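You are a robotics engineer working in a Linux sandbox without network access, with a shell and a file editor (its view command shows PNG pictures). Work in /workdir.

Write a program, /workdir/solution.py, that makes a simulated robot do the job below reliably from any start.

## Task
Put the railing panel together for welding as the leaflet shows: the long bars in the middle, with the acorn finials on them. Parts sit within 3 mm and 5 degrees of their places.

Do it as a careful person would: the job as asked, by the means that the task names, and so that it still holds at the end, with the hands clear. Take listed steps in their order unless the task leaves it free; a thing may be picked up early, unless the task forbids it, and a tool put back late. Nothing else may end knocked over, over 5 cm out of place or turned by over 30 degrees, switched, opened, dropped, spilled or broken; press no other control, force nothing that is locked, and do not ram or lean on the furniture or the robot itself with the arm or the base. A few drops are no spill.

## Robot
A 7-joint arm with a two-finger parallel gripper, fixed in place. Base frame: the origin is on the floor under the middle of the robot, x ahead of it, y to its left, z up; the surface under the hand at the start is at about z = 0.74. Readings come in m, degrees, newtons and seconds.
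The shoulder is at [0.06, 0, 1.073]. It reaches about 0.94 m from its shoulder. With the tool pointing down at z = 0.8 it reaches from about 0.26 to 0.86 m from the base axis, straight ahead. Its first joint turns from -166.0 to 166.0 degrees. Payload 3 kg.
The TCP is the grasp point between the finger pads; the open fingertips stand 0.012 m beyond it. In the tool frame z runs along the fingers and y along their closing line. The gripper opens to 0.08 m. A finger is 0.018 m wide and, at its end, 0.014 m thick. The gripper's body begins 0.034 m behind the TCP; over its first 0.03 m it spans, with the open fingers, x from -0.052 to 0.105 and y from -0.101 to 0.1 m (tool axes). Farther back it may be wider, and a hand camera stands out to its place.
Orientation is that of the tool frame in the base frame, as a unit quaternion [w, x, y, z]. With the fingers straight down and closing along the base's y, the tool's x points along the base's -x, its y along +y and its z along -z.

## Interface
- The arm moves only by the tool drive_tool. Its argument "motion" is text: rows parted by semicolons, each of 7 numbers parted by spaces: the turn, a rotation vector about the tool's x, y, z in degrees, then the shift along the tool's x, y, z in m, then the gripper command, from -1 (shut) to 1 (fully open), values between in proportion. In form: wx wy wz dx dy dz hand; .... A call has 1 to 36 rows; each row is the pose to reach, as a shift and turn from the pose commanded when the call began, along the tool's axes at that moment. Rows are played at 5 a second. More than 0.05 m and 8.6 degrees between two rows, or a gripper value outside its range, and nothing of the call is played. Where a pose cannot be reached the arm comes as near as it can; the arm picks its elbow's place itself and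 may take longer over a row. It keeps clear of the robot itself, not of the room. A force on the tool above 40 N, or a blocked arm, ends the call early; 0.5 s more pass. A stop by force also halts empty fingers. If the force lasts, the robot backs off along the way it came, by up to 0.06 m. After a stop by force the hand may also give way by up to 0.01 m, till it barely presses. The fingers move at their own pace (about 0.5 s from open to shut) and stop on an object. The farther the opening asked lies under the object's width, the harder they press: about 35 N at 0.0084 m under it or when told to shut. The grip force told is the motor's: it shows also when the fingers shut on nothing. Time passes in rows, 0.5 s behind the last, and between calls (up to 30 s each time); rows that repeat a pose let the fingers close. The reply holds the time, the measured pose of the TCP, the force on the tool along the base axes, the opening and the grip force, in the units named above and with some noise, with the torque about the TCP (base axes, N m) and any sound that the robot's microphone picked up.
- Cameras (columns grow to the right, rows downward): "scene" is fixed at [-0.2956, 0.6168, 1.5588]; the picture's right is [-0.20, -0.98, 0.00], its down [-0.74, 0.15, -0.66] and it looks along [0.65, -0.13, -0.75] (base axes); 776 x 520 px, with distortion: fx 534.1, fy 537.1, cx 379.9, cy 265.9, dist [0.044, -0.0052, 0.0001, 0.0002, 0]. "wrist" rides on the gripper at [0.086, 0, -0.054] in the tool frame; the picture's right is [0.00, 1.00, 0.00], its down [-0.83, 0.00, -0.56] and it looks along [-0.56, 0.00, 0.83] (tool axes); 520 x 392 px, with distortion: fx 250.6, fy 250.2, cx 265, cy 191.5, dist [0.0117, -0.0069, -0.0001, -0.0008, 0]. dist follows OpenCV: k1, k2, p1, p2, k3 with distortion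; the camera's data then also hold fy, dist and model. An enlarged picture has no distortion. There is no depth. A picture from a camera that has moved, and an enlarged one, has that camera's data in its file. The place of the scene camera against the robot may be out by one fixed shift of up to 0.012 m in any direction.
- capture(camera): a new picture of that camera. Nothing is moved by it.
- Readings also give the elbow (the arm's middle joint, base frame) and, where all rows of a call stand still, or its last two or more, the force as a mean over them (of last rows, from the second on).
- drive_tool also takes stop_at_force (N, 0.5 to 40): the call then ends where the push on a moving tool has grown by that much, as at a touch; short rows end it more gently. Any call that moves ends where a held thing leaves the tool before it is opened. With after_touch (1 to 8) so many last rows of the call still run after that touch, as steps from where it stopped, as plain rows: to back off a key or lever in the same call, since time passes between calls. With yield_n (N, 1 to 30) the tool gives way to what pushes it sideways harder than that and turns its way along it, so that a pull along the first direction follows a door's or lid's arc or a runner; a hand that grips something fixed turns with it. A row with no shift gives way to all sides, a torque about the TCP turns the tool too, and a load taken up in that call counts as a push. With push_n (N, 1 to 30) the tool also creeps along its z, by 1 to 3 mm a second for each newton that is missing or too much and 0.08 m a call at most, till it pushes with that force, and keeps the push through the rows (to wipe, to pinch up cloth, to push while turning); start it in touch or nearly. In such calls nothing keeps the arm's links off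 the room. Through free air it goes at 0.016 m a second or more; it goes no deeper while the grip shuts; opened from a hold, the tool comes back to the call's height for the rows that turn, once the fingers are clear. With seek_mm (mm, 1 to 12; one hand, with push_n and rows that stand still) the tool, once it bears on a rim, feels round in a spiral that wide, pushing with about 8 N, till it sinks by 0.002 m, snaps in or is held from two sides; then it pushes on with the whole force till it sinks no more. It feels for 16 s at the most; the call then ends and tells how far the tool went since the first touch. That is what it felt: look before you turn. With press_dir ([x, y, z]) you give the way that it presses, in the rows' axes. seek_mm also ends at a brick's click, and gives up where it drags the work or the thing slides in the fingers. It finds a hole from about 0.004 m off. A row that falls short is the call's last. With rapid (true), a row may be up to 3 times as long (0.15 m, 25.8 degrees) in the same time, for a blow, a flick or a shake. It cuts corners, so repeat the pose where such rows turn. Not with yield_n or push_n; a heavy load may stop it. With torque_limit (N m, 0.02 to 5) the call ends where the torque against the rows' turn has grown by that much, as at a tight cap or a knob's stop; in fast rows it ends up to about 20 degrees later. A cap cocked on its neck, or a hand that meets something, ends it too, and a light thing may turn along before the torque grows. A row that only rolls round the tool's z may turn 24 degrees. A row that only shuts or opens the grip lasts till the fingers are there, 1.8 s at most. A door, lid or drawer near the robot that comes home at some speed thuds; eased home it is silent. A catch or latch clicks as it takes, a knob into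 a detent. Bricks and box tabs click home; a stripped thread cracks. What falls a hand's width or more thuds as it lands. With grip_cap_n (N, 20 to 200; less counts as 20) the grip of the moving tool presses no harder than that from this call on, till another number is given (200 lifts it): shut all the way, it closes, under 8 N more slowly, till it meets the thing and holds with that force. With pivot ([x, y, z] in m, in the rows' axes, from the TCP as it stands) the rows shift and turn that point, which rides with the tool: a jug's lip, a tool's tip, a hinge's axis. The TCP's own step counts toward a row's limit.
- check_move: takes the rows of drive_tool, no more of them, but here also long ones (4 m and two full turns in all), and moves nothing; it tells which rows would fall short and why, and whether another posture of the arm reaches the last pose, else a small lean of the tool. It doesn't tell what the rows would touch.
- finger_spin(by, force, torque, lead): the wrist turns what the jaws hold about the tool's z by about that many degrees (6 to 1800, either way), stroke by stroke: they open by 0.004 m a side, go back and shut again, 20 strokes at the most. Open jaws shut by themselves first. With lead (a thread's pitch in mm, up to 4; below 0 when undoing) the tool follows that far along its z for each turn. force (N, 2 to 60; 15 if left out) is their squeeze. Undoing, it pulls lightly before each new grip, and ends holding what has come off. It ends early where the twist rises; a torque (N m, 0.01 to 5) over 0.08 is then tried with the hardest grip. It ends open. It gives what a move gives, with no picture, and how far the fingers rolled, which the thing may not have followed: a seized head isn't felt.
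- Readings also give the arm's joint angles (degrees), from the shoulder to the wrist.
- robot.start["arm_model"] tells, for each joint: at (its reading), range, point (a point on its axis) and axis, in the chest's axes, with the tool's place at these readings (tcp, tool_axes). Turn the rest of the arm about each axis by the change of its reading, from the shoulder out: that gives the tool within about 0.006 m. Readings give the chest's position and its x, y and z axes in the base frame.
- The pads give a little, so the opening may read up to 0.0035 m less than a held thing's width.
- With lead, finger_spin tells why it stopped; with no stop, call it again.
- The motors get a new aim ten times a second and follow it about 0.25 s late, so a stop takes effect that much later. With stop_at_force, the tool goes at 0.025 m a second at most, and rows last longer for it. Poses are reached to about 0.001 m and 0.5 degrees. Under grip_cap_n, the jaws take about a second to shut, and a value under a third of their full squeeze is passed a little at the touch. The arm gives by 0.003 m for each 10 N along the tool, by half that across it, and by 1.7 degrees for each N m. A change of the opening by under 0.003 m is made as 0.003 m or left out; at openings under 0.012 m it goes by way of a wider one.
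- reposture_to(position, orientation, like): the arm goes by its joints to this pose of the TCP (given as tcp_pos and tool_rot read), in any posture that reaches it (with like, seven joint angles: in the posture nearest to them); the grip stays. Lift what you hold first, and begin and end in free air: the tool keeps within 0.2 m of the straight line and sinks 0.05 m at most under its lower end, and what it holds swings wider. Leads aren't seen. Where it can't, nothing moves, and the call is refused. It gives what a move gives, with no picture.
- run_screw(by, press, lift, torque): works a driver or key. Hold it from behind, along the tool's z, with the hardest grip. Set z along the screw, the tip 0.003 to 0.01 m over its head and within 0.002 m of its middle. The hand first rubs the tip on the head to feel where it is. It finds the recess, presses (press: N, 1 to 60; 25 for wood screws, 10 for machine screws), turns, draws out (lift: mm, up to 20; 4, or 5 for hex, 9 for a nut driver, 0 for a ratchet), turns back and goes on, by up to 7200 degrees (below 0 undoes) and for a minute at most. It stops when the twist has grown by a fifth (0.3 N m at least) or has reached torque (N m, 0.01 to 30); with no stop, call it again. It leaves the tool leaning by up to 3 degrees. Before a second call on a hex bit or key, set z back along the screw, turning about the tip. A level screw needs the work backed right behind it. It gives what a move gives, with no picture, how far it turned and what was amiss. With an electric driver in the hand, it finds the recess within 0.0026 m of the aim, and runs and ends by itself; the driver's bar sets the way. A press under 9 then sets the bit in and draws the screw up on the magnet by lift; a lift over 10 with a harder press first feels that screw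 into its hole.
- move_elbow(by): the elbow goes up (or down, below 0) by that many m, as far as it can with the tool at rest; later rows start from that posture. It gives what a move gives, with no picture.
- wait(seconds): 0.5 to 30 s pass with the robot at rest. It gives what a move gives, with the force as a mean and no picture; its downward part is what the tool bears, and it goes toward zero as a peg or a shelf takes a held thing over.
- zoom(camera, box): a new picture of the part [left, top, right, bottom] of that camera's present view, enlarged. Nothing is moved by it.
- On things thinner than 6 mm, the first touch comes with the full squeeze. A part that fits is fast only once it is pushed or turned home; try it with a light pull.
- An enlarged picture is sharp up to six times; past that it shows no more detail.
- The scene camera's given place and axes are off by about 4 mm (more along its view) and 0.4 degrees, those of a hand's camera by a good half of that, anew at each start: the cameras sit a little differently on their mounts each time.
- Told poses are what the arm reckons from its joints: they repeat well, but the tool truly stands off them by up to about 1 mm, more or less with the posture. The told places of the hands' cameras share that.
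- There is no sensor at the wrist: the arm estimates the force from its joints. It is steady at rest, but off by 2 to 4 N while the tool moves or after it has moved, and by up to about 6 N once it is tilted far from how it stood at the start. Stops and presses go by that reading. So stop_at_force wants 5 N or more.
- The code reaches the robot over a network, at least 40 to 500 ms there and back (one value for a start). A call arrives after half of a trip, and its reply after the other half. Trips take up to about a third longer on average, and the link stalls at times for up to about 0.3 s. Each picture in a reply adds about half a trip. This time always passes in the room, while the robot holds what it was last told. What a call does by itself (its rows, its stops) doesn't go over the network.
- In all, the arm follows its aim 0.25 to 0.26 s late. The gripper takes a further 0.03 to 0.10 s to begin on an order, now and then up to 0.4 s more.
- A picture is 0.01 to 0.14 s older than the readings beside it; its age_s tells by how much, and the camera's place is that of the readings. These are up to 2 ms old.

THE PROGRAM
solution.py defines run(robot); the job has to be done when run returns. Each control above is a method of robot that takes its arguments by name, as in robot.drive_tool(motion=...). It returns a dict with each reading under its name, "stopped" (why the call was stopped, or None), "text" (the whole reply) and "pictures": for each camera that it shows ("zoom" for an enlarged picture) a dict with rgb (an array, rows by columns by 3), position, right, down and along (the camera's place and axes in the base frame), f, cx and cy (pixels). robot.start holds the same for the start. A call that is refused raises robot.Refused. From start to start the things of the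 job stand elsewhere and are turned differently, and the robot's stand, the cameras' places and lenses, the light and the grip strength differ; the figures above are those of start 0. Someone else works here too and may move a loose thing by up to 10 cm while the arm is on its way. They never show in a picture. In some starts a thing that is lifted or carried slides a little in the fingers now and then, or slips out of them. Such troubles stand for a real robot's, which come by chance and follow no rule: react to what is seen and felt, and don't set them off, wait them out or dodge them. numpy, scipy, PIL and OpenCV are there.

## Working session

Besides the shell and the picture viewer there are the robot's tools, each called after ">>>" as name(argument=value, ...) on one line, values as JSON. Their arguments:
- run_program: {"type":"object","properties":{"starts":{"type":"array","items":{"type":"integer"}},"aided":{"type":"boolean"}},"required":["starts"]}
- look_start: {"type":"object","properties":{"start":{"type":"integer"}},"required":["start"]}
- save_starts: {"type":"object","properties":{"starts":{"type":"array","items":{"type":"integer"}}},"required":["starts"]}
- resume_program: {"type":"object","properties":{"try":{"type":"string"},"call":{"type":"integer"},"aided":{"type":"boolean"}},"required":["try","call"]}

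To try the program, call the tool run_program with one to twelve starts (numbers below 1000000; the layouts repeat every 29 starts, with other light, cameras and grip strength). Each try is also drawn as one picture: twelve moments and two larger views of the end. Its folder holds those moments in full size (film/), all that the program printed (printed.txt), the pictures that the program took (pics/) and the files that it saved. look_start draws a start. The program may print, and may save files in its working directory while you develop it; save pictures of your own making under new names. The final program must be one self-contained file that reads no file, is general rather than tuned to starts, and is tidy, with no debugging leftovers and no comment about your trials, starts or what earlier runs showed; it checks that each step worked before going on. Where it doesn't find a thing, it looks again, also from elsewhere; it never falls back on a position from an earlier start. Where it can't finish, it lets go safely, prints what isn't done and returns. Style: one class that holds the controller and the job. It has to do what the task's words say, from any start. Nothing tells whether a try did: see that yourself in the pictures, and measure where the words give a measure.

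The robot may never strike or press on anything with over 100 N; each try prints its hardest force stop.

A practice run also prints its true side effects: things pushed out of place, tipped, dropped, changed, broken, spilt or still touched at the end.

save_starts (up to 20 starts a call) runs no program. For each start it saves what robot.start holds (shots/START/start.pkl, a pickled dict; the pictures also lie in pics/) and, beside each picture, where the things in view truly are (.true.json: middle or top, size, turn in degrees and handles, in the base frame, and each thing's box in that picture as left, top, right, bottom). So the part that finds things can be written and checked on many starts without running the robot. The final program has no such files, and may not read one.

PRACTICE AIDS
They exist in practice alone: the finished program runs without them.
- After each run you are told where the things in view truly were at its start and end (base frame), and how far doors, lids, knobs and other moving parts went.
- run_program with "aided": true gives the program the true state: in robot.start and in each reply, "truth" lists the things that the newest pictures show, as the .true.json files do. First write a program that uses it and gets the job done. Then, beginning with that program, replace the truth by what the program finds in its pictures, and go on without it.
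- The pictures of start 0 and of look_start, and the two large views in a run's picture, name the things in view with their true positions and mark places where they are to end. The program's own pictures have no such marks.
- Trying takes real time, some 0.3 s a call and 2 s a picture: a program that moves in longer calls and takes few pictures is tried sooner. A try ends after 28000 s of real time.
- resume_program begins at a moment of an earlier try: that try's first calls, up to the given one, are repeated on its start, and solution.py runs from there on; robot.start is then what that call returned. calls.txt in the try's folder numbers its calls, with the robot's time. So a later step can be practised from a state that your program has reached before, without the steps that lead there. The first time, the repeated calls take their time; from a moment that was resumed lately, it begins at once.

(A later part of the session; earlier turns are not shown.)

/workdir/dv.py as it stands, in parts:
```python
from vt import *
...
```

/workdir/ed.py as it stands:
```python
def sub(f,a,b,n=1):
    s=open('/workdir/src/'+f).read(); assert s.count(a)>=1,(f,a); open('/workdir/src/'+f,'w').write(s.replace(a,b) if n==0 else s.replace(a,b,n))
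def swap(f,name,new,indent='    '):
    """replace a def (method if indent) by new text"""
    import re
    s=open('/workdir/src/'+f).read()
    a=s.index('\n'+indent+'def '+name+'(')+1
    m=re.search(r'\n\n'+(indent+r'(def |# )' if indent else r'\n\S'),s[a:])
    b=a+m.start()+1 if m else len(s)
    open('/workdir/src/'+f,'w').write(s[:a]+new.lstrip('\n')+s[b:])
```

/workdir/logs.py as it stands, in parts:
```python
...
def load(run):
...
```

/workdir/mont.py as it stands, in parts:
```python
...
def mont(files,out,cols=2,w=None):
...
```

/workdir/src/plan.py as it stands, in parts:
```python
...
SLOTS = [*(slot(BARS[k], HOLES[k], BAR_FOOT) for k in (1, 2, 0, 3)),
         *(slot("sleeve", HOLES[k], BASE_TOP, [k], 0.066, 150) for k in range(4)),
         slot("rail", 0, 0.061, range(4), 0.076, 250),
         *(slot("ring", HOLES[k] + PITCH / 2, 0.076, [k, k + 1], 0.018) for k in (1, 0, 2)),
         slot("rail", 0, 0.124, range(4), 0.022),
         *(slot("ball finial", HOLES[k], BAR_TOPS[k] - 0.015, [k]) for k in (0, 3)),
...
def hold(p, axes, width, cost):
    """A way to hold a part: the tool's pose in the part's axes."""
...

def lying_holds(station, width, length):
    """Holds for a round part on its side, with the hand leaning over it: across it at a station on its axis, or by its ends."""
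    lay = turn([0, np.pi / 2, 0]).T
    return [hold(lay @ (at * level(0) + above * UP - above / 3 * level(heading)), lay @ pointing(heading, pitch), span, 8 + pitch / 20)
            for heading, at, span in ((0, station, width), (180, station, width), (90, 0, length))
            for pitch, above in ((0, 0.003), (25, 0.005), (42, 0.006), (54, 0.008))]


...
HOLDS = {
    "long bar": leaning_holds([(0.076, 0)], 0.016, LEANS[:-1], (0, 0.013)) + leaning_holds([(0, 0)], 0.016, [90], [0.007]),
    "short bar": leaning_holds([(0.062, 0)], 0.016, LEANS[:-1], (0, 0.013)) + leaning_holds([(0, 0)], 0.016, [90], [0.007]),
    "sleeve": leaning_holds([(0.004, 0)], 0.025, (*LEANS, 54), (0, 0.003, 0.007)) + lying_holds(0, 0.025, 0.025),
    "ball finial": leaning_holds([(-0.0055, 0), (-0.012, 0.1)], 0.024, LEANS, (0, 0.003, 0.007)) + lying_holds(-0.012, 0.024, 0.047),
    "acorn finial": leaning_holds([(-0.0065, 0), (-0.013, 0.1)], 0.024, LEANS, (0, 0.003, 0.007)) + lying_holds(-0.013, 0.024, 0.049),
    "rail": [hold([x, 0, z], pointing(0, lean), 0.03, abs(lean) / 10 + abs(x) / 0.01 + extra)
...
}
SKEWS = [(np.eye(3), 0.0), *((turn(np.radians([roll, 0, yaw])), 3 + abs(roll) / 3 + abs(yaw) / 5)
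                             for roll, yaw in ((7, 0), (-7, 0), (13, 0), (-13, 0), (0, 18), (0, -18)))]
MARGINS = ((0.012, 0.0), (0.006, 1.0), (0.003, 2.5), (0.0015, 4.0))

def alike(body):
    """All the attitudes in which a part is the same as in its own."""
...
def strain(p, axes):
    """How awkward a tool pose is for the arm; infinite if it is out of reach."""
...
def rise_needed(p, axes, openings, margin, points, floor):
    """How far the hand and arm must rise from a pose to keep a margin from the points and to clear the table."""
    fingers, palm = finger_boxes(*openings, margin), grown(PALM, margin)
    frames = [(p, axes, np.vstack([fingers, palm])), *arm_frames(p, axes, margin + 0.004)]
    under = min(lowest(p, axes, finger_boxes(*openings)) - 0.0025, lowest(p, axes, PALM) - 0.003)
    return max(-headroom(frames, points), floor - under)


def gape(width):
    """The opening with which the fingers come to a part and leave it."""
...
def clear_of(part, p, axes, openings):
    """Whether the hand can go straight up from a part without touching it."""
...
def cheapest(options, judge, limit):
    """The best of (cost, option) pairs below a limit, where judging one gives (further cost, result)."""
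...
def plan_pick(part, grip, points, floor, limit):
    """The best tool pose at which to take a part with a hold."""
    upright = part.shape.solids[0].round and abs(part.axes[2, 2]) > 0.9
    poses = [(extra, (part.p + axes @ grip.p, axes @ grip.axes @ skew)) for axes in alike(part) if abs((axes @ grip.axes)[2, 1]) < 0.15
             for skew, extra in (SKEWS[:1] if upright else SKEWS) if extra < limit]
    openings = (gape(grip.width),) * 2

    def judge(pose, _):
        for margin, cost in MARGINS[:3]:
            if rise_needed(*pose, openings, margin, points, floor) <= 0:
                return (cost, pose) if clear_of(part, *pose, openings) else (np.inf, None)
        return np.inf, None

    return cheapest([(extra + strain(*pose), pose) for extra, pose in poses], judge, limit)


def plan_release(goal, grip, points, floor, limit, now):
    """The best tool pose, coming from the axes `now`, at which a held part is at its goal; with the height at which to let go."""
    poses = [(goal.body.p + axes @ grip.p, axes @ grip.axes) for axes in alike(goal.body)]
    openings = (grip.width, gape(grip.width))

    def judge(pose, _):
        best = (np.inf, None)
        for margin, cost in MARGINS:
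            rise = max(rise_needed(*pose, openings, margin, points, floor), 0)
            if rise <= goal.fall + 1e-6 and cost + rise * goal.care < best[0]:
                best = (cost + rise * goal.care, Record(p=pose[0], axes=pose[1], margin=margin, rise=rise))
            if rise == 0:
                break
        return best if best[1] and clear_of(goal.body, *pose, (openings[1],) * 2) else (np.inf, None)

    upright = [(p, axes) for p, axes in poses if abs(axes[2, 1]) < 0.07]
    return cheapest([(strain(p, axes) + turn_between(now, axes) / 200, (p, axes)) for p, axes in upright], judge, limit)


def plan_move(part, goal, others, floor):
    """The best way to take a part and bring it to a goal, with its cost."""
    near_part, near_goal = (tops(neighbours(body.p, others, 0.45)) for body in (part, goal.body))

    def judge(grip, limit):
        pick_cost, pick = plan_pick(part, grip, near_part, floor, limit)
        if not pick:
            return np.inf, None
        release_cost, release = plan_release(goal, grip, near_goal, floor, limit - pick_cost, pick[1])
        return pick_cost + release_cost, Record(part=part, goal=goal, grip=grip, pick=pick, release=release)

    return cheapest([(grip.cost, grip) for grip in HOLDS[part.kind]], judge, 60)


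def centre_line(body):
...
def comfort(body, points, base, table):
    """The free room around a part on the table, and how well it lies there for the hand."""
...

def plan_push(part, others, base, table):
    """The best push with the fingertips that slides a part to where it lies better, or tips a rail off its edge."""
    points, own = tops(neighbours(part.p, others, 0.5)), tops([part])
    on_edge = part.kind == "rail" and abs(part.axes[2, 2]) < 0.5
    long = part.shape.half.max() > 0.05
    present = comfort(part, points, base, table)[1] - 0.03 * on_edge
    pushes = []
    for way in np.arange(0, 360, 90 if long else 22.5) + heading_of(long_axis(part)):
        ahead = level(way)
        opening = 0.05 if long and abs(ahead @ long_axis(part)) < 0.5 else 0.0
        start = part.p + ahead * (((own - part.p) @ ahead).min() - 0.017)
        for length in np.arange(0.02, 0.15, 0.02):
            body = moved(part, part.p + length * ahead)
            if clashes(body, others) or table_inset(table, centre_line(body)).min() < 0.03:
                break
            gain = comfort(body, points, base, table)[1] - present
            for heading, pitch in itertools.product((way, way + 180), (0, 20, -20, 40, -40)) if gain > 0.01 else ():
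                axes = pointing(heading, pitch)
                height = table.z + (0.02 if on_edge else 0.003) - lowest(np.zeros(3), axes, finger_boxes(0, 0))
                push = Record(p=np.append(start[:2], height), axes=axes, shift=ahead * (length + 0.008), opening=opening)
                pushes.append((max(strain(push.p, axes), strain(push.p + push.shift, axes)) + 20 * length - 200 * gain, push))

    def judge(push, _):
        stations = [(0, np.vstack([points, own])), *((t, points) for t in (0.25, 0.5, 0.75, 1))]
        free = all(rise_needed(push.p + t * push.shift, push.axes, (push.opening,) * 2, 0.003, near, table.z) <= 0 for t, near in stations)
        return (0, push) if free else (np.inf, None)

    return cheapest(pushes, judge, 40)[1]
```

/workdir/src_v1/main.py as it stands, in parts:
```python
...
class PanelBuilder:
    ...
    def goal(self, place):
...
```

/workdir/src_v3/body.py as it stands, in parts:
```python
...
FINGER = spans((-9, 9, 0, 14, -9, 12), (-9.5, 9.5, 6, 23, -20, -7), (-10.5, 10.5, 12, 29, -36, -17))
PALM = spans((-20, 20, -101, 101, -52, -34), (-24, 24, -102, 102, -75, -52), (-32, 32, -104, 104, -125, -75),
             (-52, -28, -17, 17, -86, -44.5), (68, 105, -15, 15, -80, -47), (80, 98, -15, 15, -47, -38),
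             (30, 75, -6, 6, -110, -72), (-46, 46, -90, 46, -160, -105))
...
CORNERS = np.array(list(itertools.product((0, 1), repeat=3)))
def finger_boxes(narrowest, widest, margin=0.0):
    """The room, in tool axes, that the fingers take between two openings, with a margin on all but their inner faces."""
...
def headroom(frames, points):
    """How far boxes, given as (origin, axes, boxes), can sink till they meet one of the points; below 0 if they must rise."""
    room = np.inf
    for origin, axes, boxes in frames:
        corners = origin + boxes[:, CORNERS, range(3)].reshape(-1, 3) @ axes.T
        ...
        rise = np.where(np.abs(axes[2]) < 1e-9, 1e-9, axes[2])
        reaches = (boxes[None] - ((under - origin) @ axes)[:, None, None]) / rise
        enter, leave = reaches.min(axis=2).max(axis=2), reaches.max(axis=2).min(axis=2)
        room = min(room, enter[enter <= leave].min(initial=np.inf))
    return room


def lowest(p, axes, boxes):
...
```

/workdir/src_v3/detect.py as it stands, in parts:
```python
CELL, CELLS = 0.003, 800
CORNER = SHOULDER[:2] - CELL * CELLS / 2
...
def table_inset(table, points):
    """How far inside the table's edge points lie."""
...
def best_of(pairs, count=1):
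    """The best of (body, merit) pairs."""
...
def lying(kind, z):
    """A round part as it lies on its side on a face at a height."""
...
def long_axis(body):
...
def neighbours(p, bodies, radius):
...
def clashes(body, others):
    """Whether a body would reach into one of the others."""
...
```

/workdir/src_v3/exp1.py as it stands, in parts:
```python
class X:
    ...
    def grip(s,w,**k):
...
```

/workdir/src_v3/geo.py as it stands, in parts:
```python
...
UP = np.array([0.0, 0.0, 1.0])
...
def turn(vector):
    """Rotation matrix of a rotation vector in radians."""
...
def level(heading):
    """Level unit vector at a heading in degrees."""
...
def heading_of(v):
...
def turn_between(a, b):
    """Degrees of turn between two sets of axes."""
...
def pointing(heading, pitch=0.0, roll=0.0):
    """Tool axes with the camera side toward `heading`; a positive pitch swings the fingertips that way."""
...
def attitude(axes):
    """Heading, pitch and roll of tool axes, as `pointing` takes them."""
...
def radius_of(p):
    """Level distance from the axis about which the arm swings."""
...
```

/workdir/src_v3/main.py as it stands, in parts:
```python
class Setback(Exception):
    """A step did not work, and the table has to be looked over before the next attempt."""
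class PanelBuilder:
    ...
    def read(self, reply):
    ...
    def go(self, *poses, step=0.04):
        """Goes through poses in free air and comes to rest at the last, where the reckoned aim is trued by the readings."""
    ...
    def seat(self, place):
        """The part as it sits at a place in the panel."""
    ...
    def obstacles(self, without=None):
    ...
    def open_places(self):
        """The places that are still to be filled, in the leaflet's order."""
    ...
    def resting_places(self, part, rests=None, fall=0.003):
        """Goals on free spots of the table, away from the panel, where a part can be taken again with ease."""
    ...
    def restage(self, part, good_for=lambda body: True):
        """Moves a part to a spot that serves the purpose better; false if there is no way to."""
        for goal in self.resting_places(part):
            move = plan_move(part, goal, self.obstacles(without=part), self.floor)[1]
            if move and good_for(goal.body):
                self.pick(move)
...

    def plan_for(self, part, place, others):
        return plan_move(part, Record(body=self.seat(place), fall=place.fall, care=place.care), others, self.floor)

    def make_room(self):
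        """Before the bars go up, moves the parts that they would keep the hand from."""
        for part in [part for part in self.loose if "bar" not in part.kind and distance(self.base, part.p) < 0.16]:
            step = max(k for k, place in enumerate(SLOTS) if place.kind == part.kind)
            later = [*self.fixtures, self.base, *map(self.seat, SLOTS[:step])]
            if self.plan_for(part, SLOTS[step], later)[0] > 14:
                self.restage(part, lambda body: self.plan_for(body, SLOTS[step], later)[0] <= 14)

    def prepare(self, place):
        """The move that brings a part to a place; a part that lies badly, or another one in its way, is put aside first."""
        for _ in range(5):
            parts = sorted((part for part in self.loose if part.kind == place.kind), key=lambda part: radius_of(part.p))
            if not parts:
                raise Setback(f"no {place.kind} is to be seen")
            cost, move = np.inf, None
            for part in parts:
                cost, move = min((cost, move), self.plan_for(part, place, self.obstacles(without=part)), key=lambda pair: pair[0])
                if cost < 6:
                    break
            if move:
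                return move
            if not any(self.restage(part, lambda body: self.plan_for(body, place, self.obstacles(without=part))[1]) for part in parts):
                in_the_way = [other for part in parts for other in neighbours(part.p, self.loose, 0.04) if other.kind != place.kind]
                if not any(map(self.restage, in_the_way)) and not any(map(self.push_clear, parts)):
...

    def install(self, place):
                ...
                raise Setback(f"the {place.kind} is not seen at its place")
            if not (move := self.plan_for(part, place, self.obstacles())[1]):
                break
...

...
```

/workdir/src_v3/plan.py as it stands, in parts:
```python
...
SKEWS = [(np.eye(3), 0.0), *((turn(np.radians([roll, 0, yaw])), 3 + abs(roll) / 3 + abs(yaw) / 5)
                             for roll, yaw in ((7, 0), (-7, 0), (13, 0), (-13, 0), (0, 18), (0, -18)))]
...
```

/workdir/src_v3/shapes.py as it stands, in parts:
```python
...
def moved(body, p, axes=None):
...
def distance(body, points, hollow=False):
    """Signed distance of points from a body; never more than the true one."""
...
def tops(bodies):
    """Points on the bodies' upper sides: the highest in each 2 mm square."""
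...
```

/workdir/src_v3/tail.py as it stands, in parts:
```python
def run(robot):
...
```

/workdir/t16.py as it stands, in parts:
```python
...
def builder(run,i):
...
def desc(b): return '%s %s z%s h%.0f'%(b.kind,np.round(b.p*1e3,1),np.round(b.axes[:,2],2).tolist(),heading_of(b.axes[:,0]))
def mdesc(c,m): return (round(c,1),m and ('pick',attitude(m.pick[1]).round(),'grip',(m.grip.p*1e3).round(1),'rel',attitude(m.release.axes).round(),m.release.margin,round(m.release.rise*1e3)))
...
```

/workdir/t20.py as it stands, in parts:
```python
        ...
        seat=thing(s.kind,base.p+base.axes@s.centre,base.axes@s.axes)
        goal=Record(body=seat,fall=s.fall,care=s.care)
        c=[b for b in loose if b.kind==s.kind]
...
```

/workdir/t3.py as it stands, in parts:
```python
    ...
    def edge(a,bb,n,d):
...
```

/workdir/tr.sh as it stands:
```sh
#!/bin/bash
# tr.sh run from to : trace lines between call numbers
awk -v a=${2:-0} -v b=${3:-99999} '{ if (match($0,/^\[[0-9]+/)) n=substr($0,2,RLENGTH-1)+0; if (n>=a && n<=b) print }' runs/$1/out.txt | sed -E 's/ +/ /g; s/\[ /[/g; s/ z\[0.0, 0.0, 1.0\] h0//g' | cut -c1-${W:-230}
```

```bash
cd /workdir && python - <<'E'
from ed import *
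swap('plan.py','plan_release','''
def plan_release(goal, grip, points, floor, limit, now=None):
    """The best tool pose, coming from the axes `now`, at which a held part is at its goal; with the height at which to let go."""
    poses = [(goal.body.p + axes @ grip.p, axes @ grip.axes) for axes in alike(goal.body)]
    openings = (grip.width, gape(grip.width))

    def judge(pose, _):
        best = (np.inf, None)
        for margin, cost in reversed(MARGINS):
            rise = max(rise_needed(*pose, openings, margin, points, floor), 0)
            if rise > goal.fall + 1e-6:
                break
            if cost + rise * goal.care < best[0]:
                best = (cost + rise * goal.care, Record(p=pose[0], axes=pose[1], margin=margin, rise=rise))
        return best if best[1] and clear_of(goal.body, *pose, (openings[1],) * 2) else (np.inf, None)

    return cheapest([(strain(p, axes) + (0 if now is None else turn_between(now, axes) / 200), (p, axes))
                     for p, axes in poses if abs(axes[2, 1]) < 0.07], judge, limit)
''','')
swap('plan.py','plan_move','''
def plan_move(parts, goal, bodies, floor):
    """The best way to take one of some like parts, from among all the bodies, and bring it to a goal; with its cost."""
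    def around(p, without):
        return tops([body for body in neighbours(p, bodies, 0.4) if body is not without])

    near_goal, near_parts = around(goal.body.p, parts[0] if len(parts) == 1 else None), [around(part.p, part) for part in parts]

    def judge(grip, limit):
        release_cost, release = plan_release(goal, grip, near_goal, floor, limit)
        best = (np.inf, None)
        for part, points in zip(parts, near_parts) if release else ():
            cost, pick = plan_pick(part, grip, points, floor, min(limit, best[0]) - release_cost)
            if pick:
                best = (cost + release_cost, Record(part=part, grip=grip, pick=pick, release=release))
        return best

    return cheapest([(grip.cost, grip) for grip in HOLDS[parts[0].kind]], judge, 60)
''','')
E
sed -i 's/cost,m,b=min(.*/cost,m=plan_move(c,goal,fix+loose,.74);b=m.part if m else c[0]/' t20.py; sed -i 's/fall=s.fall,/fall=max(s.fall-.004,0),/' t20.py; python t20.py 0 14; python - <<'E'
import sys,cProfile,pstats
sys.argv=['t20.py','14']
cProfile.run(open('/workdir/t20.py').read(),'/tmp/p')
pstats.Stats('/tmp/p').sort_stats('cumtime').print_stats(22)
E
```

```text
start 0 rel 99
  sleeve  rho 0.58 cost 16.4 t 2.9 [-87.  45.  -0.] tw 2 [45. 45. -0.] tw 15 m 0.003 rise 0.022 [-2.12  0.    6.12]
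  sleeve  rho 0.56 cost 21.6 t 2.3 [-59.  45.  -0.] tw 27 [90. 45. -0.] tw 7 m 0.003 rise 0.050 [-4.95  0.    8.95]
  sleeve  rho 0.59 cost 21.7 t 1.6 [-41.  45.  -0.] tw 41 [90. 45. -0.] tw 4 m 0.003 rise 0.050 [-4.95  0.    8.95]
  sleeve  rho 0.81 cost 17.8 t 1.8 [12. 45. -0.] tw 67 [90. 45. -0.] tw 0 m 0.003 rise 0.022 [-4.95  0.    8.95]
  rail    rho 0.67 cost 31.1 t 0.3 [207.   0.  -0.] tw 0 [-180.    0.   -0.] tw 0 m 0.003 rise 0.068 [ 0.  0. 10.]
  rail    rho 0.79 cost 14.6 t 0.7 [-37.   0.  -0.] tw 0 [-180.    0.   -0.] tw 0 m 0.0015 rise 0.017 [-33.    0.    7.2]
start 14 rel 54
  sleeve  rho 0.51 cost 17.2 t 2.2 [237.  45.  -0.] tw 3 [90. 45. -0.] tw 13 m 0.003 rise 0.022 [-4.95  0.    8.95]
  sleeve  rho 0.43 cost 21.5 t 2.1 [227.  45.  -0.] tw 2 [90. 45. -0.] tw 18 m 0.003 rise 0.050 [-4.95  0.    8.95]
  sleeve  rho 0.38 cost 21.7 t 1.9 [252.  45.  -0.] tw 19 [90. 45. -0.] tw 22 m 0.003 rise 0.050 [-4.95  0.    8.95]
  sleeve  rho 0.45 cost 18.0 t 3.1 [126.  45.  -0.] tw 42 [180.  45.  -0.] tw 25 m 0.003 rise 0.022 [-2.12  0.    6.12]
  rail    rho 0.67 cost 21.6 t 0.2 [267.   0.  -0.] tw 0 [180.   0.  -0.] tw 0 m 0.003 rise 0.071 [0.  0.  7.2]
  rail    rho 0.47 cost 19.1 t 0.9 [175.  15.  -0.] tw 14 [180.  15.  -0.] tw 16 m 0.003 rise 0.016 [-33.   0.  10.]
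start 14 rel 54
  sleeve  rho 0.51 cost 17.2 t 2.7 [237.  45.  -0.] tw 3 [90. 45. -0.] tw 13 m 0.003 rise 0.022 [-4.95  0.    8.95]
  sleeve  rho 0.43 cost 21.5 t 3.4 [227.  45.  -0.] tw 2 [90. 45. -0.] tw 18 m 0.003 rise 0.050 [-4.95  0.    8.95]
  sleeve  rho 0.38 cost 21.7 t 2.2 [252.  45.  -0.] tw 19 [90. 45. -0.] tw 22 m 0.003 rise 0.050 [-4.95  0.    8.95]
  sleeve  rho 0.45 cost 18.0 t 3.8 [126.  45.  -0.] tw 42 [180.  45.  -0.] tw 25 m 0.003 rise 0.022 [-2.12  0.    6.12]
  rail    rho 0.67 cost 21.6 t 0.1 [267.   0.  -0.] tw 0 [180.   0.  -0.] tw 0 m 0.003 rise 0.071 [0.  0.  7.2]
  rail    rho 0.47 cost 19.1 t 0.6 [175.  15.  -0.] tw 14 [180.  15.  -0.] tw 16 m 0.003 rise 0.016 [-33.   0.  10.]
Fri Dec 25 10:38:33 2026    /tmp/p

         4891618 function calls (4873243 primitive calls) in 14.111 seconds

   Ordered by: cumulative time
   List reduced from 2500 to 22 due to restriction <22>

   ncalls  tottime  percall  cumtime  percall filename:lineno(function)
    541/1    0.027    0.000   14.115   14.115 {built-in method builtins.exec}
        6    0.000    0.000   12.952    2.159 <string>:152(plan_move)
    336/6    0.008    0.000   12.918    2.153 <string>:105(cheapest)
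      228    0.007    0.000   12.917    0.057 <string>:159(judge)
     3164    0.031    0.000    9.966    0.003 <string>:87(rise_needed)
      228    0.040    0.000    9.530    0.042 <string>:133(plan_release)
     3422    1.701    0.000    8.252    0.002 <string>:36(headroom)
     1618    0.021    0.000    7.884    0.005 <string>:138(judge)
   231162    6.663    0.000    6.663    0.000 {method 'reduce' of 'numpy.ufunc' objects}
      102    0.034    0.000    3.380    0.033 <string>:117(plan_pick)
    45328    0.028    0.000    3.157    0.000 {method 'min' of 'numpy.ndarray' objects}
     8512    0.846    0.000    3.096    0.000 <string>:69(posture)
    29264    0.017    0.000    3.071    0.000 {method 'max' of 'numpy.ndarray' objects}
    12016    0.046    0.000    2.484    0.000 <string>:75(strain)
      345    0.004    0.000    2.278    0.007 <string>:124(judge)
     3164    0.026    0.000    1.541    0.000 <string>:29(arm_frames)
   146779    0.406    0.000    1.217    0.000 <string>:16(unit)
    656/7    0.005    0.000    0.925    0.132 <frozen importlib._bootstrap>:1349(_find_and_load)
```

```bash
cd /workdir && python - <<'E'
from ed import *
sub('body.py','''        reaches = (boxes[None] - ((under - origin) @ axes)[:, None, None]) / rise
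        enter, leave = reaches.min(axis=2).max(axis=2), reaches.max(axis=2).min(axis=2)
''','''        faces, local = np.sort(boxes / rise, axis=1)[..., None], (axes / rise).T @ (under - origin).T
        enter, leave = (faces[:, 0] - local).max(axis=1), (faces[:, 1] - local).min(axis=1)
''')
swap('plan.py','plan_push','''
def plan_push(part, others, base, table):
    """The best push with the fingertips that slides a part to where it lies better, or tips a rail off its edge."""
    points, own = tops(neighbours(part.p, others, 0.5)), tops([part])
    on_edge = part.kind == "rail" and abs(part.axes[2, 2]) < 0.5
    long = part.shape.half.max() > 0.05
    present = comfort(part, points, base, table)[1] - 0.03 * on_edge
    least_inset = min(table_inset(table, centre_line(part)).min() - 0.006, 0.03)
    pushes = []
    for way in np.arange(0, 360, 90 if long else 22.5) + heading_of(long_axis(part)):
        ahead, gains = level(way), []
        for length in np.arange(0.02, 0.21, 0.02):
            body = moved(part, part.p + length * ahead)
            if clashes(body, others) or table_inset(table, centre_line(body)).min() < least_inset:
                break
            gains.append((length, comfort(body, points, base, table)[1] - present - 0.15 * length))
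        if not gains or best_of(gains)[0][1] < 0.005:
            continue
        (length, gain), = best_of(gains)
        broadside = long and abs(ahead @ long_axis(part)) < 0.5
        rear = part.p + ahead * ((own - part.p) @ ahead).min()
        headings = np.append(way + np.arange(0, 360, 90), heading_of(base.axes[:, 1]) + np.array([0, 180]))
        for heading, pitch in itertools.product(headings, (0, 20, -20, 40, 52)):
            axes, opening = pointing(heading, pitch), 0.05 * (broadside and abs(ahead @ level(heading)) > 0.99)
            tips = finger_boxes(opening, opening)[::len(FINGER), CORNERS, range(3)].reshape(-1, 3) @ axes.T
            p = rear - ahead * ((tips @ ahead).max() + 0.008)
            p[2] = table.z + (0.02 if on_edge else 0.003) - tips[:, 2].min()
            push = Record(p=p, axes=axes, shift=ahead * (length + 0.008), opening=opening)
            pushes.append((max(strain(p, axes), strain(p + push.shift, axes)) - 200 * gain, push))

    def judge(push, _):
        stations = [(0, np.vstack([points, own])), *((t, points) for t in np.linspace(0.125, 1, 8))]
        free = all(rise_needed(push.p + t * push.shift, push.axes, (push.opening,) * 2, 0.003, near, table.z) <= 0 for t, near in stations)
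        return (0, push) if free else (np.inf, None)

    return cheapest(pushes, judge, 40)[1]
''','')
sub('main.py','move = plan_move(part, goal, self.obstacles(without=part), self.floor)[1]\n            if move and good_for(goal.body):','if good_for(goal.body) and (move := plan_move([part], goal, self.obstacles(), self.floor)[1]):')
swap('main.py','plan_for','''
    def plan_for(self, parts, place, bodies):
        """The best move of one of the parts to a place, with some of the allowed slide kept in hand; and its cost."""
        goal = Record(body=self.seat(place), fall=max(place.fall - 0.004, 0), care=place.care)
        return plan_move(parts, goal, bodies, self.floor)
''')
swap('main.py','make_room','''
    def make_room(self):
        """Before the bars go up, moves the parts that they would keep the hand from."""
        for part in [part for part in self.loose if "bar" not in part.kind and distance(self.base, part.p) < 0.16]:
            step = max(k for k, place in enumerate(SLOTS) if place.kind == part.kind)
            later = [*self.fixtures, self.base, *map(self.seat, SLOTS[:step])]
            if not self.plan_for([part], SLOTS[step], later)[1]:
                self.restage(part, lambda body: self.plan_for([body], SLOTS[step], later)[1])
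''')
swap('main.py','prepare','''
    def prepare(self, place):
        """The move that brings a part to a place; a part that lies badly, or another one in its way, is put aside first."""
        for _ in range(6):
            parts = sorted((part for part in self.loose if part.kind == place.kind), key=lambda part: radius_of(part.p))
            if not parts:
                raise Setback(f"no {place.kind} is to be seen")
            if move := self.plan_for(parts, place, self.obstacles())[1]:
                return move
            if not any(self.restage(part, lambda body: self.plan_for([body], place, self.obstacles(without=part))[1]) for part in parts):
                in_the_way = [other for part in parts for other in neighbours(part.p, self.loose, 0.06) if other.kind != place.kind]
                if not any(map(self.restage, in_the_way)) and not any(map(self.push_clear, parts)):
                    break
        raise Setback(f"the hand cannot get at the {place.kind}")
''')
sub('main.py','self.plan_for(part, place, self.obstacles())[1]','self.plan_for([part], place, self.obstacles())[1]')
E
cat > t18.py <<'E'
from t16 import *
def trial(B,part):
    place=[p for p in B.open_places() if p.kind==part.kind][0];t=time.time()
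    print(desc(part),'direct',mdesc(*B.plan_for([part],place,B.obstacles())))
    for goal in B.resting_places(part):
        if B.plan_for([goal.body],place,B.obstacles(without=part))[1]:
            c,m=plan_move([part],goal,B.obstacles(),B.floor)
            if m: print('   restage',desc(goal.body),mdesc(c,m));break
    r=plan_push(part,B.obstacles(without=part),B.base,B.table)
    print('   push',r and (r.p*1e3,attitude(r.axes),r.shift*1e3,r.opening),round(time.time()-t))
if __name__=='__main__':
    B=builder('010_start33',772)
    for part in [p for p in B.loose if p.kind=='ball finial']: trial(B,part)
    B=builder('010_start36',540)
    for part in [p for p in B.loose if p.kind=='rail']: trial(B,part)
E
python t18.py
```

```text
ball finial [777.3 380.6 752.4] z[0.94, -0.34, 0.06] h-20 direct (inf, None)
   push (array([756.76, 425.03, 756.72]), array([216.93, -20.  ,  -0.  ]), array([  53.68, -116.2 ,    0.  ]), np.float64(0.0)) 24
ball finial [515.5 263.  752.6] z[-0.36, -0.93, 0.05] h-151 direct (inf, None)
   push None 27
rail [539.7  97.2 746.6] z[0.0, 0.0, 1.0] h40 direct (inf, None)
   push (array([515.17, 126.3 , 756.99]), array([133.71,  52.  ,  -0.  ]), array([ 30.95, -36.69,   0.  ]), np.float64(0.05)) 11
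```

```bash
cd /workdir && cat > t22.py <<'E'
from t16 import *
def mapimg(B,extra=()):
    im=np.zeros((CELLS,CELLS,3),np.uint8);im[B.table.inset>0]=(90,60,30);im[B.table.inset>0.03]=(140,90,40)
    for b in B.obstacles()+list(extra):
        P=b.p+b.shape.skin@b.axes.T;c=np.round((P[:,:2]-CORNER)/CELL).astype(int).clip(0,CELLS-1)
        im[c[:,1],c[:,0]]=(0,255,255) if b.kind in HOLDS else (0,0,255) if b.kind=='unknown' else (255,255,255)
    cv2.circle(im,(400,400),4,(0,255,0),-1)
    return cv2.resize(im[250:750,330:780][::-1],None,fx=1.5,fy=1.5,interpolation=cv2.INTER_NEAREST)
if __name__=='__main__':
    B=builder('010_start33',772);B2=builder('010_start36',540)
    mont([mapimg(B),mapimg(B2)],'v/a.png',2)
    for part in [p for p in B.loose if p.kind=='ball finial']:
        oth=B.obstacles(without=part);pts=tops(oth);print(desc(part))
        for g in HOLDS[part.kind][-12:]:
            o=(gape(g.width),)*2;res=[]
            for axes in alike(part):
              for skew,_ in SKEWS:
                A=axes@g.axes@skew;p=part.p+axes@g.p
                if abs((axes@g.axes)[2,1])<0.15 and strain(p,A)<np.inf:
                    res.append((round(rise_needed(p,A,o,0.003,pts,B.floor)*1e3,1),round(rise_needed(p,A,o,0.003,pts[:0],B.floor)*1e3,1),attitude(A).round().tolist(),bool(clear_of(part,p,A,o))))
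            print('   ',sorted(res)[:2])
E
python t22.py
```

```text
ball finial [777.3 380.6 752.4] z[0.94, -0.34, 0.06] h-20
    [(np.float64(41.5), np.float64(7.1), [-19.0, 4.0, 13.0], True), (np.float64(58.8), np.float64(3.9), [-20.0, 4.0, 7.0], True)]
    [(np.float64(30.3), np.float64(6.6), [-14.0, 29.0, 11.0], True), (np.float64(34.8), np.float64(3.7), [-17.0, 29.0, 6.0], True)]
    [(np.float64(16.1), np.float64(4.3), [-11.0, 46.0, 9.0], True), (np.float64(29.6), np.float64(2.0), [-15.0, 46.0, 5.0], True)]
    [(np.float64(44.3), np.float64(4.1), [-14.0, 58.0, 4.0], True), (np.float64(59.0), np.float64(2.8), [-20.0, 58.0, -0.0], True)]
    [(np.float64(41.5), np.float64(7.0), [161.0, -4.0, -13.0], True), (np.float64(58.8), np.float64(3.7), [160.0, -4.0, -7.0], True)]
    []
    []
    []
    []
    []
    []
    []
ball finial [515.5 263.  752.6] z[-0.36, -0.93, 0.05] h-151
    [(np.float64(113.3), np.float64(4.5), [249.0, 3.0, -9.0], True), (np.float64(135.8), np.float64(0.1), [231.0, 3.0, -1.0], True)]
    [(np.float64(55.6), np.float64(3.2), [233.0, 27.0, 6.0], True), (np.float64(71.3), np.float64(7.4), [243.0, 29.0, -14.0], True)]
    [(np.float64(24.2), np.float64(5.1), [240.0, 46.0, -11.0], True), (np.float64(26.6), np.float64(2.9), [244.0, 45.0, -7.0], True)]
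    [(np.float64(3.6), np.float64(3.6), [243.0, 57.0, -6.0], True), (np.float64(3.7), np.float64(3.7), [239.0, 56.0, 13.0], True)]
    [(np.float64(137.7), np.float64(0.0), [51.0, -3.0, 1.0], True)]
    []
    []
    []
    [(np.float64(135.1), np.float64(6.1), [-38.0, -16.0, -8.0], True), (np.float64(135.8), np.float64(1.0), [-39.0, -1.0, -3.0], True)]
    [(np.float64(133.6), np.float64(0.8), [-39.0, -6.0, -5.0], True), (np.float64(136.5), np.float64(-2.7), [-39.0, 8.0, -0.0], True)]
    [(np.float64(144.3), np.float64(11.1), [-36.0, -33.0, -13.0], True), (np.float64(146.0), np.float64(5.6), [-38.0, -19.0, -9.0], True)]
    [(np.float64(143.9), np.float64(5.7), [-29.0, 38.0, -13.0], True), (np.float64(146.9), np.float64(2.3), [-22.0, 7.0, -10.0], True)]
```

View /workdir/v/a.png

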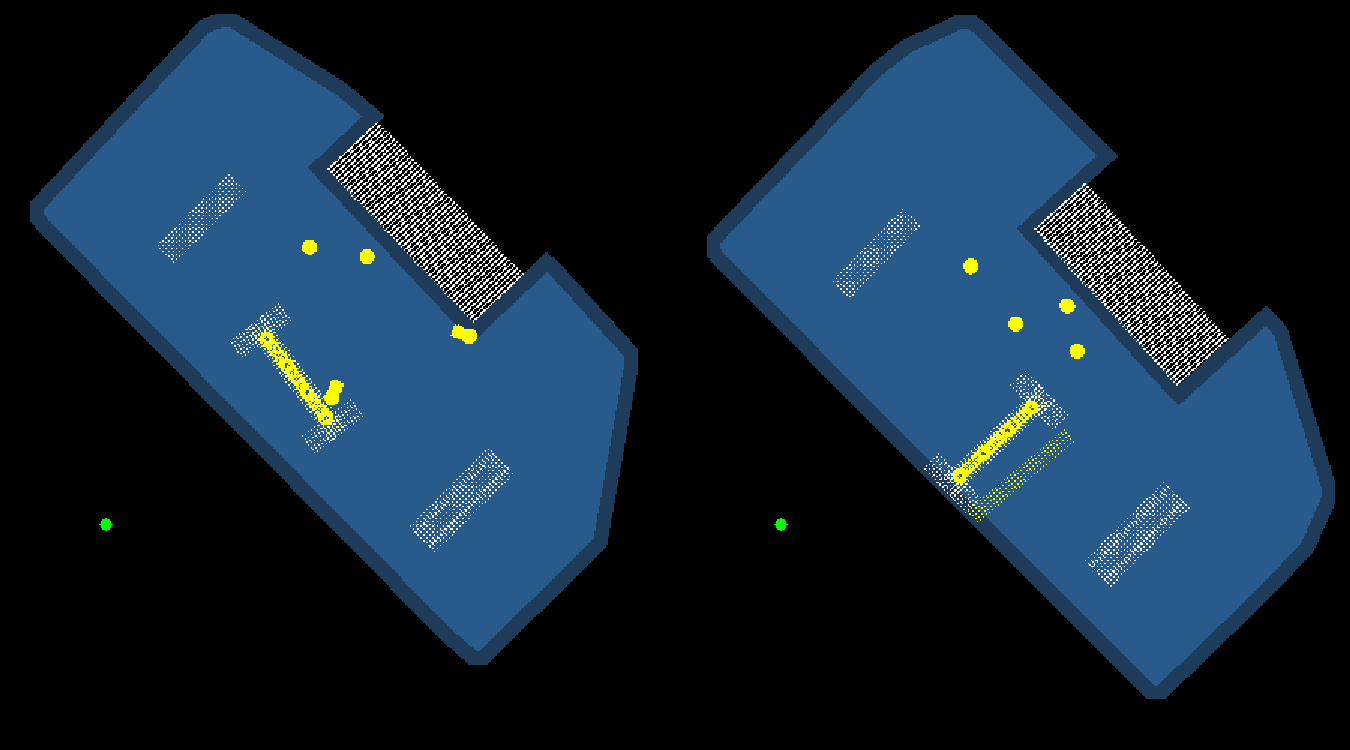

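```bash
cd /workdir && python - <<'E'
from ed import *
swap('plan.py','lying_holds','''
def least_height(axes, opening):
    """How far over the table the TCP must stay for the hand to clear it."""
    return max(0.0025 - lowest(np.zeros(3), axes, finger_boxes(opening, opening)), 0.003 - lowest(np.zeros(3), axes, PALM))


def lying_holds(kind, station, width):
    """Holds for a round part on its side, with the hand low and leaning: across it at a station on its axis, or by its ends."""
    rest, holds = lying(kind, 0), []
    for heading, at, span in ((0, station, width), (180, station, width), (90, 0, 2 * rest.shape.half[2])):
        for pitch in (0, 25, 40, 50, 55):
            axes = pointing(heading, pitch)
            p = at * rest.axes[:, 2] * [1, 1, 0] + (least_height(axes, span) + 0.0005 - rest.p[2]) * (UP - level(heading) / 3)
            holds.append(hold(p @ rest.axes, rest.axes.T @ axes, span, 8 + pitch / 20))
    return holds
''','')
sub('plan.py','lying_holds(0, 0.025, 0.025)','lying_holds("sleeve", 0, 0.025)')
sub('plan.py','lying_holds(-0.012, 0.024, 0.047)','lying_holds("ball finial", -0.012, 0.024)')
sub('plan.py','lying_holds(-0.013, 0.024, 0.049)','lying_holds("acorn finial", -0.013, 0.024)')
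sub('plan.py','''    under = min(lowest(p, axes, finger_boxes(*openings)) - 0.0025, lowest(p, axes, PALM) - 0.003)
    return max(-headroom(frames, points), floor - under)''','''    return max(-headroom(frames, points), floor + least_height(axes, openings[1]) - p[2])''')
sub('plan.py','''SKEWS = [(np.eye(3), 0.0), *((turn(np.radians([roll, 0, yaw])), 3 + abs(roll) / 3 + abs(yaw) / 5)
                             for roll, yaw in ((7, 0), (-7, 0), (13, 0), (-13, 0), (0, 18), (0, -18)))]
''','''# Turns about the vertical and about the tool's x that the closing fingers make good, with their costs.
SKEWS = [(turn(UP * np.radians(yaw)), turn([np.radians(roll), 0, 0]), cost)
         for yaw, roll, cost in ((0, 0, 0), (0, 7, 5), (0, -7, 5), (18, 0, 6.5), (-18, 0, 6.5), (0, 13, 7.5), (0, -13, 7.5))]
''')
sub('plan.py','''(part.p + axes @ grip.p, axes @ grip.axes @ skew)) for axes in alike(part) if abs((axes @ grip.axes)[2, 1]) < 0.15
             for skew, extra in''','''(part.p + axes @ grip.p, yaw @ axes @ grip.axes @ roll)) for axes in alike(part) if abs((axes @ grip.axes)[2, 1]) < 0.15
             for yaw, roll, extra in''')
E
python t18.py; W=200 ./tr.sh 010_start30 400 620 | grep -v ledges; W=200 ./tr.sh 010_start32 440 640 | grep -v ledges
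```

```text
ball finial [777.3 380.6 752.4] z[0.94, -0.34, 0.06] h-20 direct (inf, None)
   push (array([756.76, 425.03, 756.72]), array([216.93, -20.  ,  -0.  ]), array([  53.68, -116.2 ,    0.  ]), np.float64(0.0)) 24
ball finial [515.5 263.  752.6] z[-0.36, -0.93, 0.05] h-151 direct (inf, None)
   restage ball finial [600.3 412.9 752.8] z[-0.61, 0.79, 0.06] h127 (np.float64(29.0), ('pick', array([231.,  54.,  -2.]), 'grip', array([ -8. ,   0. , -13.9]), 'rel', array([127.,  55.,  -0.]), 0.012, 0))
   push None 6
rail [539.7  97.2 746.6] z[0.0, 0.0, 1.0] h40 direct (inf, None)
   push (array([515.17, 126.3 , 756.99]), array([133.71,  52.  ,  -0.  ]), array([ 30.95, -36.69,   0.  ]), np.float64(0.05)) 11
[415 819s] study [117. 843. 754.4] [] []
[419 828s] study [612. 405. 754.4] [] []
[423 833s] study [630. 426. 754.4] [] []
[427 839s] misfit ring inf [0.09, 0.14] [2.7 -7.2 0.2] [0. 0. -0.]
[540 1457s] survey cpu 599 missing {'ring': 1} ['leaflet', 'tray', 'rack'] base [457.2 340.4 739.3]
 rail 836 220; acorn 628 458; acorn 485 616; ball 433 678; ball 317 814; ring 579 25; ring 668 53
[540 1457s] ===== ring 0.0
[540 1457s] pick ring [668.4 53.5 763.8] z[-0.86, 0.52, 0.0] h149 att [238.8 -0. -0. ] grip [-13. -29.5 0. ] rel [0.3 -10. -0. ] 0.003 0.013
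[546 1488s] feel True [0.3 -0.1 0.1] [-0.5, 0.0, 0.1]
[548 1490s] gripped 0.0195 [0.82, 0.81, 0.88, 0.88]
[553 1499s] load [-0. -0. 0.1] [-0.2 0.2 0. ] True 0.83
[553 1499s] base [-0.7 0.6 0.1] -0.02 tips [0. 0. 0.] [0.73, 0.0, 0.73]
[553 1499s] release [0.3 -10.2 0.2] 0.003 0.0131
[555 1507s] feel True [0.1 -0.1 -0.3] [-0.1, -1.6, -0.2]
[561 1517s] misfit ring 0.61 [0.64, 0.65] [1.1 -1.4 0.2] [0. -0. -0.2]
[561 1517s] ===== ring -0.066
[561 1517s] pick ring [579.2 25.2 763.5] z[0.79, 0.62, 0.0] h38 att [128.1 5. -0. ] grip [-13. -29.5 0. ] rel [0.3 5. -0. ] 0.003 0.003
[567 1531s] feel True [0.8 0.3 0.4] [-1.2, 0.2, 0.0]
[569 1534s] gripped 0.0195 [0.95, 0.95, 0.98, 0.98]
[575 1547s] load [1.2 0.1 1.4] [0.1 0.2 -0. ] True 0.88
[575 1547s] base [0.2 0. -0.3] 0.04 tips [0. 0. 0.] [0.74, 0.0, 0.69]
[575 1547s] release [0.3 4.8 -0.1] 0.006 0.0041
[577 1555s] feel True [0.4 0.1 0.7] [0.1, -0.5, -0.5]
[583 1565s] misfit ring 0.12 [0.68, 0.68] [-0. 0.2 0.1] [-0. 0. 0.6]
[583 1565s] ===== ring 0.066
Setback: no ring is to be seen.
[604 1615s] misfit ring inf [0.07, 0.14] [-1. -6.4 1.4] [-0. -0. 1.4]
[441 1550s] feel True [-0.3 -0.1 -0.2] [-1.2, -0.2, -0.5]
[447 1562s] misfit sleeve 0.23 [0.64, 0.65] [0.4 0.6 0.1] [-0.1 -0. -0. ]
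[447 1562s] ===== rail 0.0
[447 1562s] pick rail [719.5 130.6 745.2] z[0.0, 0.0, 1.0] h45 att [225.5 0. -0. ] grip [0. 0. 6.5] rel [-44.8 0. -0. ] 0.006 0.084
[453 1574s] feel True [0.1 -0.2 -0. ] [-0.8, 0.3, -1.3]
[455 1577s] gripped 0.0297 [0.92, 0.92, 0.93, 0.93]
[457 1582s] base [-0.2 0.2 0.2] -0.01 tips [-0.2 0.4 0. ] [0.85, 0.5, 0.82, 0.75, 0.72]
[457 1582s] DROP rail line_up [504.5 327.5 959.9]
Setback: the rail slipped out of the fingers.
[476 1630s] lying rail rail [539.7 363.6 750. ] z[0.0, 0.0, 1.0] h133 [0.77, 0.87, 0.87]
[480 1641s] study [156. 876. 753.] ['unknown [156. 885. 753.]'] [0.28]
[480 1641s] survey cpu 763 missing {} ['leaflet', 'tray', 'rack', 'unknown'] base [504.4 327.6 738.3] z[0.0, 0.0, 1.0] h135
 rail 694 332; ball 512 575; ball 372 738; acorn 441 516; ring 479 172; ring 680 -6; ring 862 242; acorn 322 519; rail 540 364
[480 1641s] ===== rail 0.0
[480 1641s] pick rail [694.3 331.9 745.2] z[0.0, 0.0, 1.0] h151 att [150.9 0. -0. ] grip [0. 0. 10.] rel [135.2 0. -0. ] 0.012 0.087
[487 1663s] feel True [0.5 0.9 0.4] [-0.6, -0.5, 0.5]
[489 1667s] gripped 0.0297 [0.77, 0.77, 0.72, 0.72]
Setback: the rail slipped out of the fingers.
[513 1730s] lying rail rail [667.4 365.1 745.6] z[0.0, 0.0, 1.0] h145 [0.83, 0.86, 0.86]
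[513 1730s] survey cpu 780 missing {} ['leaflet', 'tray', 'rack'] base [504.1 327.9 738.1] z[0.0, 0.0, 1.0] h135
 ball 512 575; ball 372 738; acorn 441 516; ring 479 172; ring 680 -6; ring 862 242; acorn 322 519; rail 540 364; rail 667 365
[513 1730s] ===== rail 0.0
[513 1730s] pick rail [667.4 365.1 745.6] z[0.0, 0.0, 1.0] h145 att [-35. 0. -0.] grip [33. 0. 10.] rel [-44.9 0. -0. ] 0.012 0.087
[519 1748s] feel True [0.3 -0.7 -0.1] [-0.6, -0.3, -0.2]
[521 1752s] gripped 0.03 [0.88, 0.88, 0.83, 0.83]
[523 1755s] base [-0.2 0.3 -0. ] -0.01 tips [-0.5 0.8 0. ] [0.84, 0.79, 0.81, 0.73, 0.75]
[525 1759s] load [-0.4 -0. 0.1] [-0.3 -0.1 0. ] True 0.81
[525 1759s] release [-44.8 0.1 0.3] 0.012 0.0873
[527 1764s] feel True [0.5 -0.3 0.1] [-1.2, 0.9, -2.6]
[528 1764s] load [-0.3 0.1 0.7] [-0.2 0.2 0. ] True 0.64
[534 1776s] misfit rail 0.36 [0.77, 0.77] [-0.2 1. -0.2] [0. 0. -0.2]
[534 1776s] ===== ring 0.0
[534 1776s] pick ring [680.2 -6. 762.3] z[0.95, 0.31, 0.0] h18 att [-72.2 0. -0. ] grip [-13. -29.5 0. ] rel [-44.9 -10. 0. ] 0.003 0.013
[540 1801s] feel True [-0.8 0.1 -0. ] [0.6, 0.2, -0.1]
[542 1804s] gripped 0.0197 [0.94, 0.94, 0.8, 0.8]
[542 1804s] DROP ring line_up [515.4 219.6 942.4]
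Setback: the ring slipped out of the fingers.
[555 1832s] withdraw [26.1, 19.9, 61.3, 104.8, -40.4, 75.1, -63.8]
[565 1863s] study [192. 918. 753.] [] []
[569 1873s] misfit ring inf [0.1, 0.15] [2. -7.9 1.1] [-0. 0. 0.]
```

```bash
cd /workdir && python - <<'E'
import json,pickle,numpy as np
for s in range(15):
    T=json.load(open(f'shots/{s}/pics/000_scene.true.json'))['things'];S=pickle.load(open(f'shots/{s}/start.pkl','rb'))
    b=[t for t in T if t['name']=='railing base'][0]
    print(s,b['foot_top_z'],S['chest position'],S['tcp_pos'],S['arm_model']['joints'][1]['point'] if 'joints' in S['arm_model'] else list(S['arm_model'])[:5])
E
for r in runs/009_* runs/010_*; do echo $r $(grep -m1 mount $r/out.txt | cut -c1-100) $(grep -A8 "pick long bar" $r/out.txt | grep -E "feel|load" | head -3 | sed -E 's/.*(feel|load)/\1/; s/ +/ /g' | cut -c1-48 | tail -2); done
```

```text
0 [0.74, 0.776] [-0.0, -0.0001, 1.073] [0.3793, 0.3026, 1.0523] ['at', 'range', 'point', 'axis', 'slides']
1 [0.74, 0.776] [-0.0001, 0.0001, 1.0731] [0.128, 0.4874, 1.039] ['at', 'range', 'point', 'axis', 'slides']
2 [0.74, 0.776] [-0.0, 0.0001, 1.0728] [0.4744, 0.1964, 1.0779] ['at', 'range', 'point', 'axis', 'slides']
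3 [0.74, 0.776] [-0.0001, 0.0001, 1.073] [0.5508, -0.0202, 1.0324] ['at', 'range', 'point', 'axis', 'slides']
4 [0.74, 0.776] [-0.0, -0.0, 1.0729] [0.3115, 0.4652, 1.0869] ['at', 'range', 'point', 'axis', 'slides']
5 [0.74, 0.776] [-0.0001, -0.0001, 1.0732] [0.1344, 0.5235, 1.0526] ['at', 'range', 'point', 'axis', 'slides']
6 [0.74, 0.776] [0.0, -0.0, 1.0729] [0.24, 0.4821, 1.0044] ['at', 'range', 'point', 'axis', 'slides']
7 [0.74, 0.776] [0.0, -0.0002, 1.0732] [0.1631, 0.415, 0.9942] ['at', 'range', 'point', 'axis', 'slides']
8 [0.74, 0.776] [-0.0, 0.0001, 1.073] [0.2554, 0.312, 0.9995] ['at', 'range', 'point', 'axis', 'slides']
9 [0.74, 0.776] [-0.0, -0.0001, 1.0731] [0.3948, -0.1609, 1.0173] ['at', 'range', 'point', 'axis', 'slides']
10 [0.74, 0.776] [0.0, -0.0, 1.073] [0.5395, 0.0489, 1.0271] ['at', 'range', 'point', 'axis', 'slides']
11 [0.74, 0.776] [-0.0001, 0.0001, 1.0727] [0.3595, -0.1935, 1.0277] ['at', 'range', 'point', 'axis', 'slides']
12 [0.74, 0.776] [-0.0, -0.0, 1.073] [0.3984, 0.0623, 1.0434] ['at', 'range', 'point', 'axis', 'slides']
13 [0.74, 0.776] [-0.0001, -0.0001, 1.0731] [0.3353, -0.3505, 1.0689] ['at', 'range', 'point', 'axis', 'slides']
14 [0.74, 0.776] [-0.0002, -0.0, 1.0731] [0.4237, -0.0358, 1.0063] ['at', 'range', 'point', 'axis', 'slides']
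runs/009_start0 [24 51s] mount [ 1.9 1.5 3.4 -4. -0. 2.8] base [475.9 409.1 740.5] z[0.0, 0.0, 1.0] h144 load [-2.5 0.6 0.8] [-0.1 0.6 0. ] 0.81 feel True [0.5 0.4 2.2] [1.0, 0.3, 5.7]
runs/009_start1 [26 58s] mount [ 2.1 0.8 2.8 -1.9 0.4 -2.7] base [456.2 341. 741.6] z[0.0, 0.0, 1.0] h0 load [-2.9 0.9 2.5] [-0.2 0.5 0. ] 0.8 feel True [0.2 0.2 1.1] [-0.5, -0.9, 2.3]
runs/009_start2 [26 52s] mount [-2.3 0.9 -2.3 -2.6 -2.9 0.1] base [588.3 244.5 739.9] z[0.0, 0.0, 1.0] h63 load [-3.5 -0.1 2. ] [-0.3 0.3 -0. ] 0.77 feel True [0.2 0.4 1.9] [-0.5, 2.2, 0.5]
runs/009_start3 [24 49s] mount [-0.2 -0.7 -0.7 2.6 5.1 -3.2] base [504.8 330.4 740.2] z[0.0, 0.0, 1.0] h135 load [-2.9 -0.6 2.9] [0.1 0.6 0. ] 0.8 feel True [-0. 0. 1.5] [-2.6, 0.4, 3.1]
runs/009_start4 [24 55s] mount [-0.9 2.5 1.2 -0.5 -2.3 -2.8] base [441.8 292.5 741.2] z[0.0, 0.0, 1.0] h127 load [-3.5 -0.5 3.7] [-0.1 1.3 -0. ] 0.81 feel True [-0.1 -0. 0.7] [-0.9, 3.7, 1.8]
runs/009_start5 [26 54s] mount [ 1.4 0. 1.4 1.6 5.2 -2.3] base [276. 426.1 739.2] z[0.0, 0.0, 1.0] h135 load [-2.3 0.3 0.4] [-0.2 0.2 0. ] 0.85 feel False [0.2 0.1 2.2] [-0.5, 1.4, 2.8]
runs/010_start29 [25 48s] mount [ 0.5 0.3 2.2 2.1 1.6 -0.9] base [476.7 409.8 741.6] z[0.0, 0.0, 1.0] h144 load [-2.2 0.3 0.7] [-0. 0.3 -0. ] True 0.78 feel True [-0. 0.1 1.7] [-1.8, 0.3, 3.8]
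runs/010_start30 [29 63s] mount [ 2.5 1.3 1. 1.1 -2.1 1.2] base [456.4 341. 739.4] z[0.0, 0.0, 1.0] h0 load [-2.5 0.2 0.5] [-0.3 0.7 -0. ] True 0.86 feel True [0.3 0.6 1.1] [-2.6, -0.2, 2.4]
runs/010_start31 [24 46s] mount [ 1.5 -1.4 0.1 -2.5 0.6 0. ] base [588.5 244.2 739.3] z[0.0, 0.0, 1.0] h63 load [-2.4 0.5 1.8] [-0.1 0.4 0. ] True 0.78 feel True [-0. 0.1 1.8] [-0.7, -1.7, 3.2]
runs/010_start32 [24 53s] mount [ 1.8 0.4 -1.3 -0.1 0.9 -0.3] base [504.3 328.2 738. ] z[0.0, 0.0, 1.0] h135 load [-3. 0.3 3.1] [-0.1 0.4 0. ] True 0.81 feel True [-0.2 -0.1 1.5] [-1.5, -0.2, 2.8]
runs/010_start33 [26 57s] mount [ 0.2 -2.2 -0.2 1. 1.6 -3.5] base [441.8 291.4 739.4] z[0.0, 0.0, 1.0] h127 load [-2.1 0. -0.1] [-0.1 -0. -0. ] True 0.78 feel False [0.5 0.6 3. ] [0.1, -0.7, 1.2]
runs/010_start34 [24 45s] mount [-0.3 0.3 -1.5 -2.6 1.9 -0.7] base [276.6 425.8 738.2] z[0.0, 0.0, 1.0] h135 load [-1.4 0.3 1.1] [-0.3 0.5 0. ] True 0.83 feel True [-0.2 0.8 1.8] [-0.5, -1.7, 7.1]
runs/010_start35 [26 51s] mount [ 1. -0.8 1. 0.4 2.1 0.1] base [513. 297.7 740.2] z[0.0, 0.0, 1.0] h142 feel True [-0.3 0.1 0. ] [0.9, -0.1, 0.6] load [-1.9 -0.5 1.8] [ 0.1 0.7 -0. ] True 0.79
runs/010_start36 [24 48s] mount [ 1.3 1.7 1.8 -0.4 3.7 -1.3] base [489.4 165.3 739.5] z[0.0, 0.0, 1.0] h44 load [-2.2 0.1 0.9] [-0.2 -0. 0. ] True 0.78 feel False [ 0.8 -0. 2. ] [0.5, 1.2, -0.7]
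```

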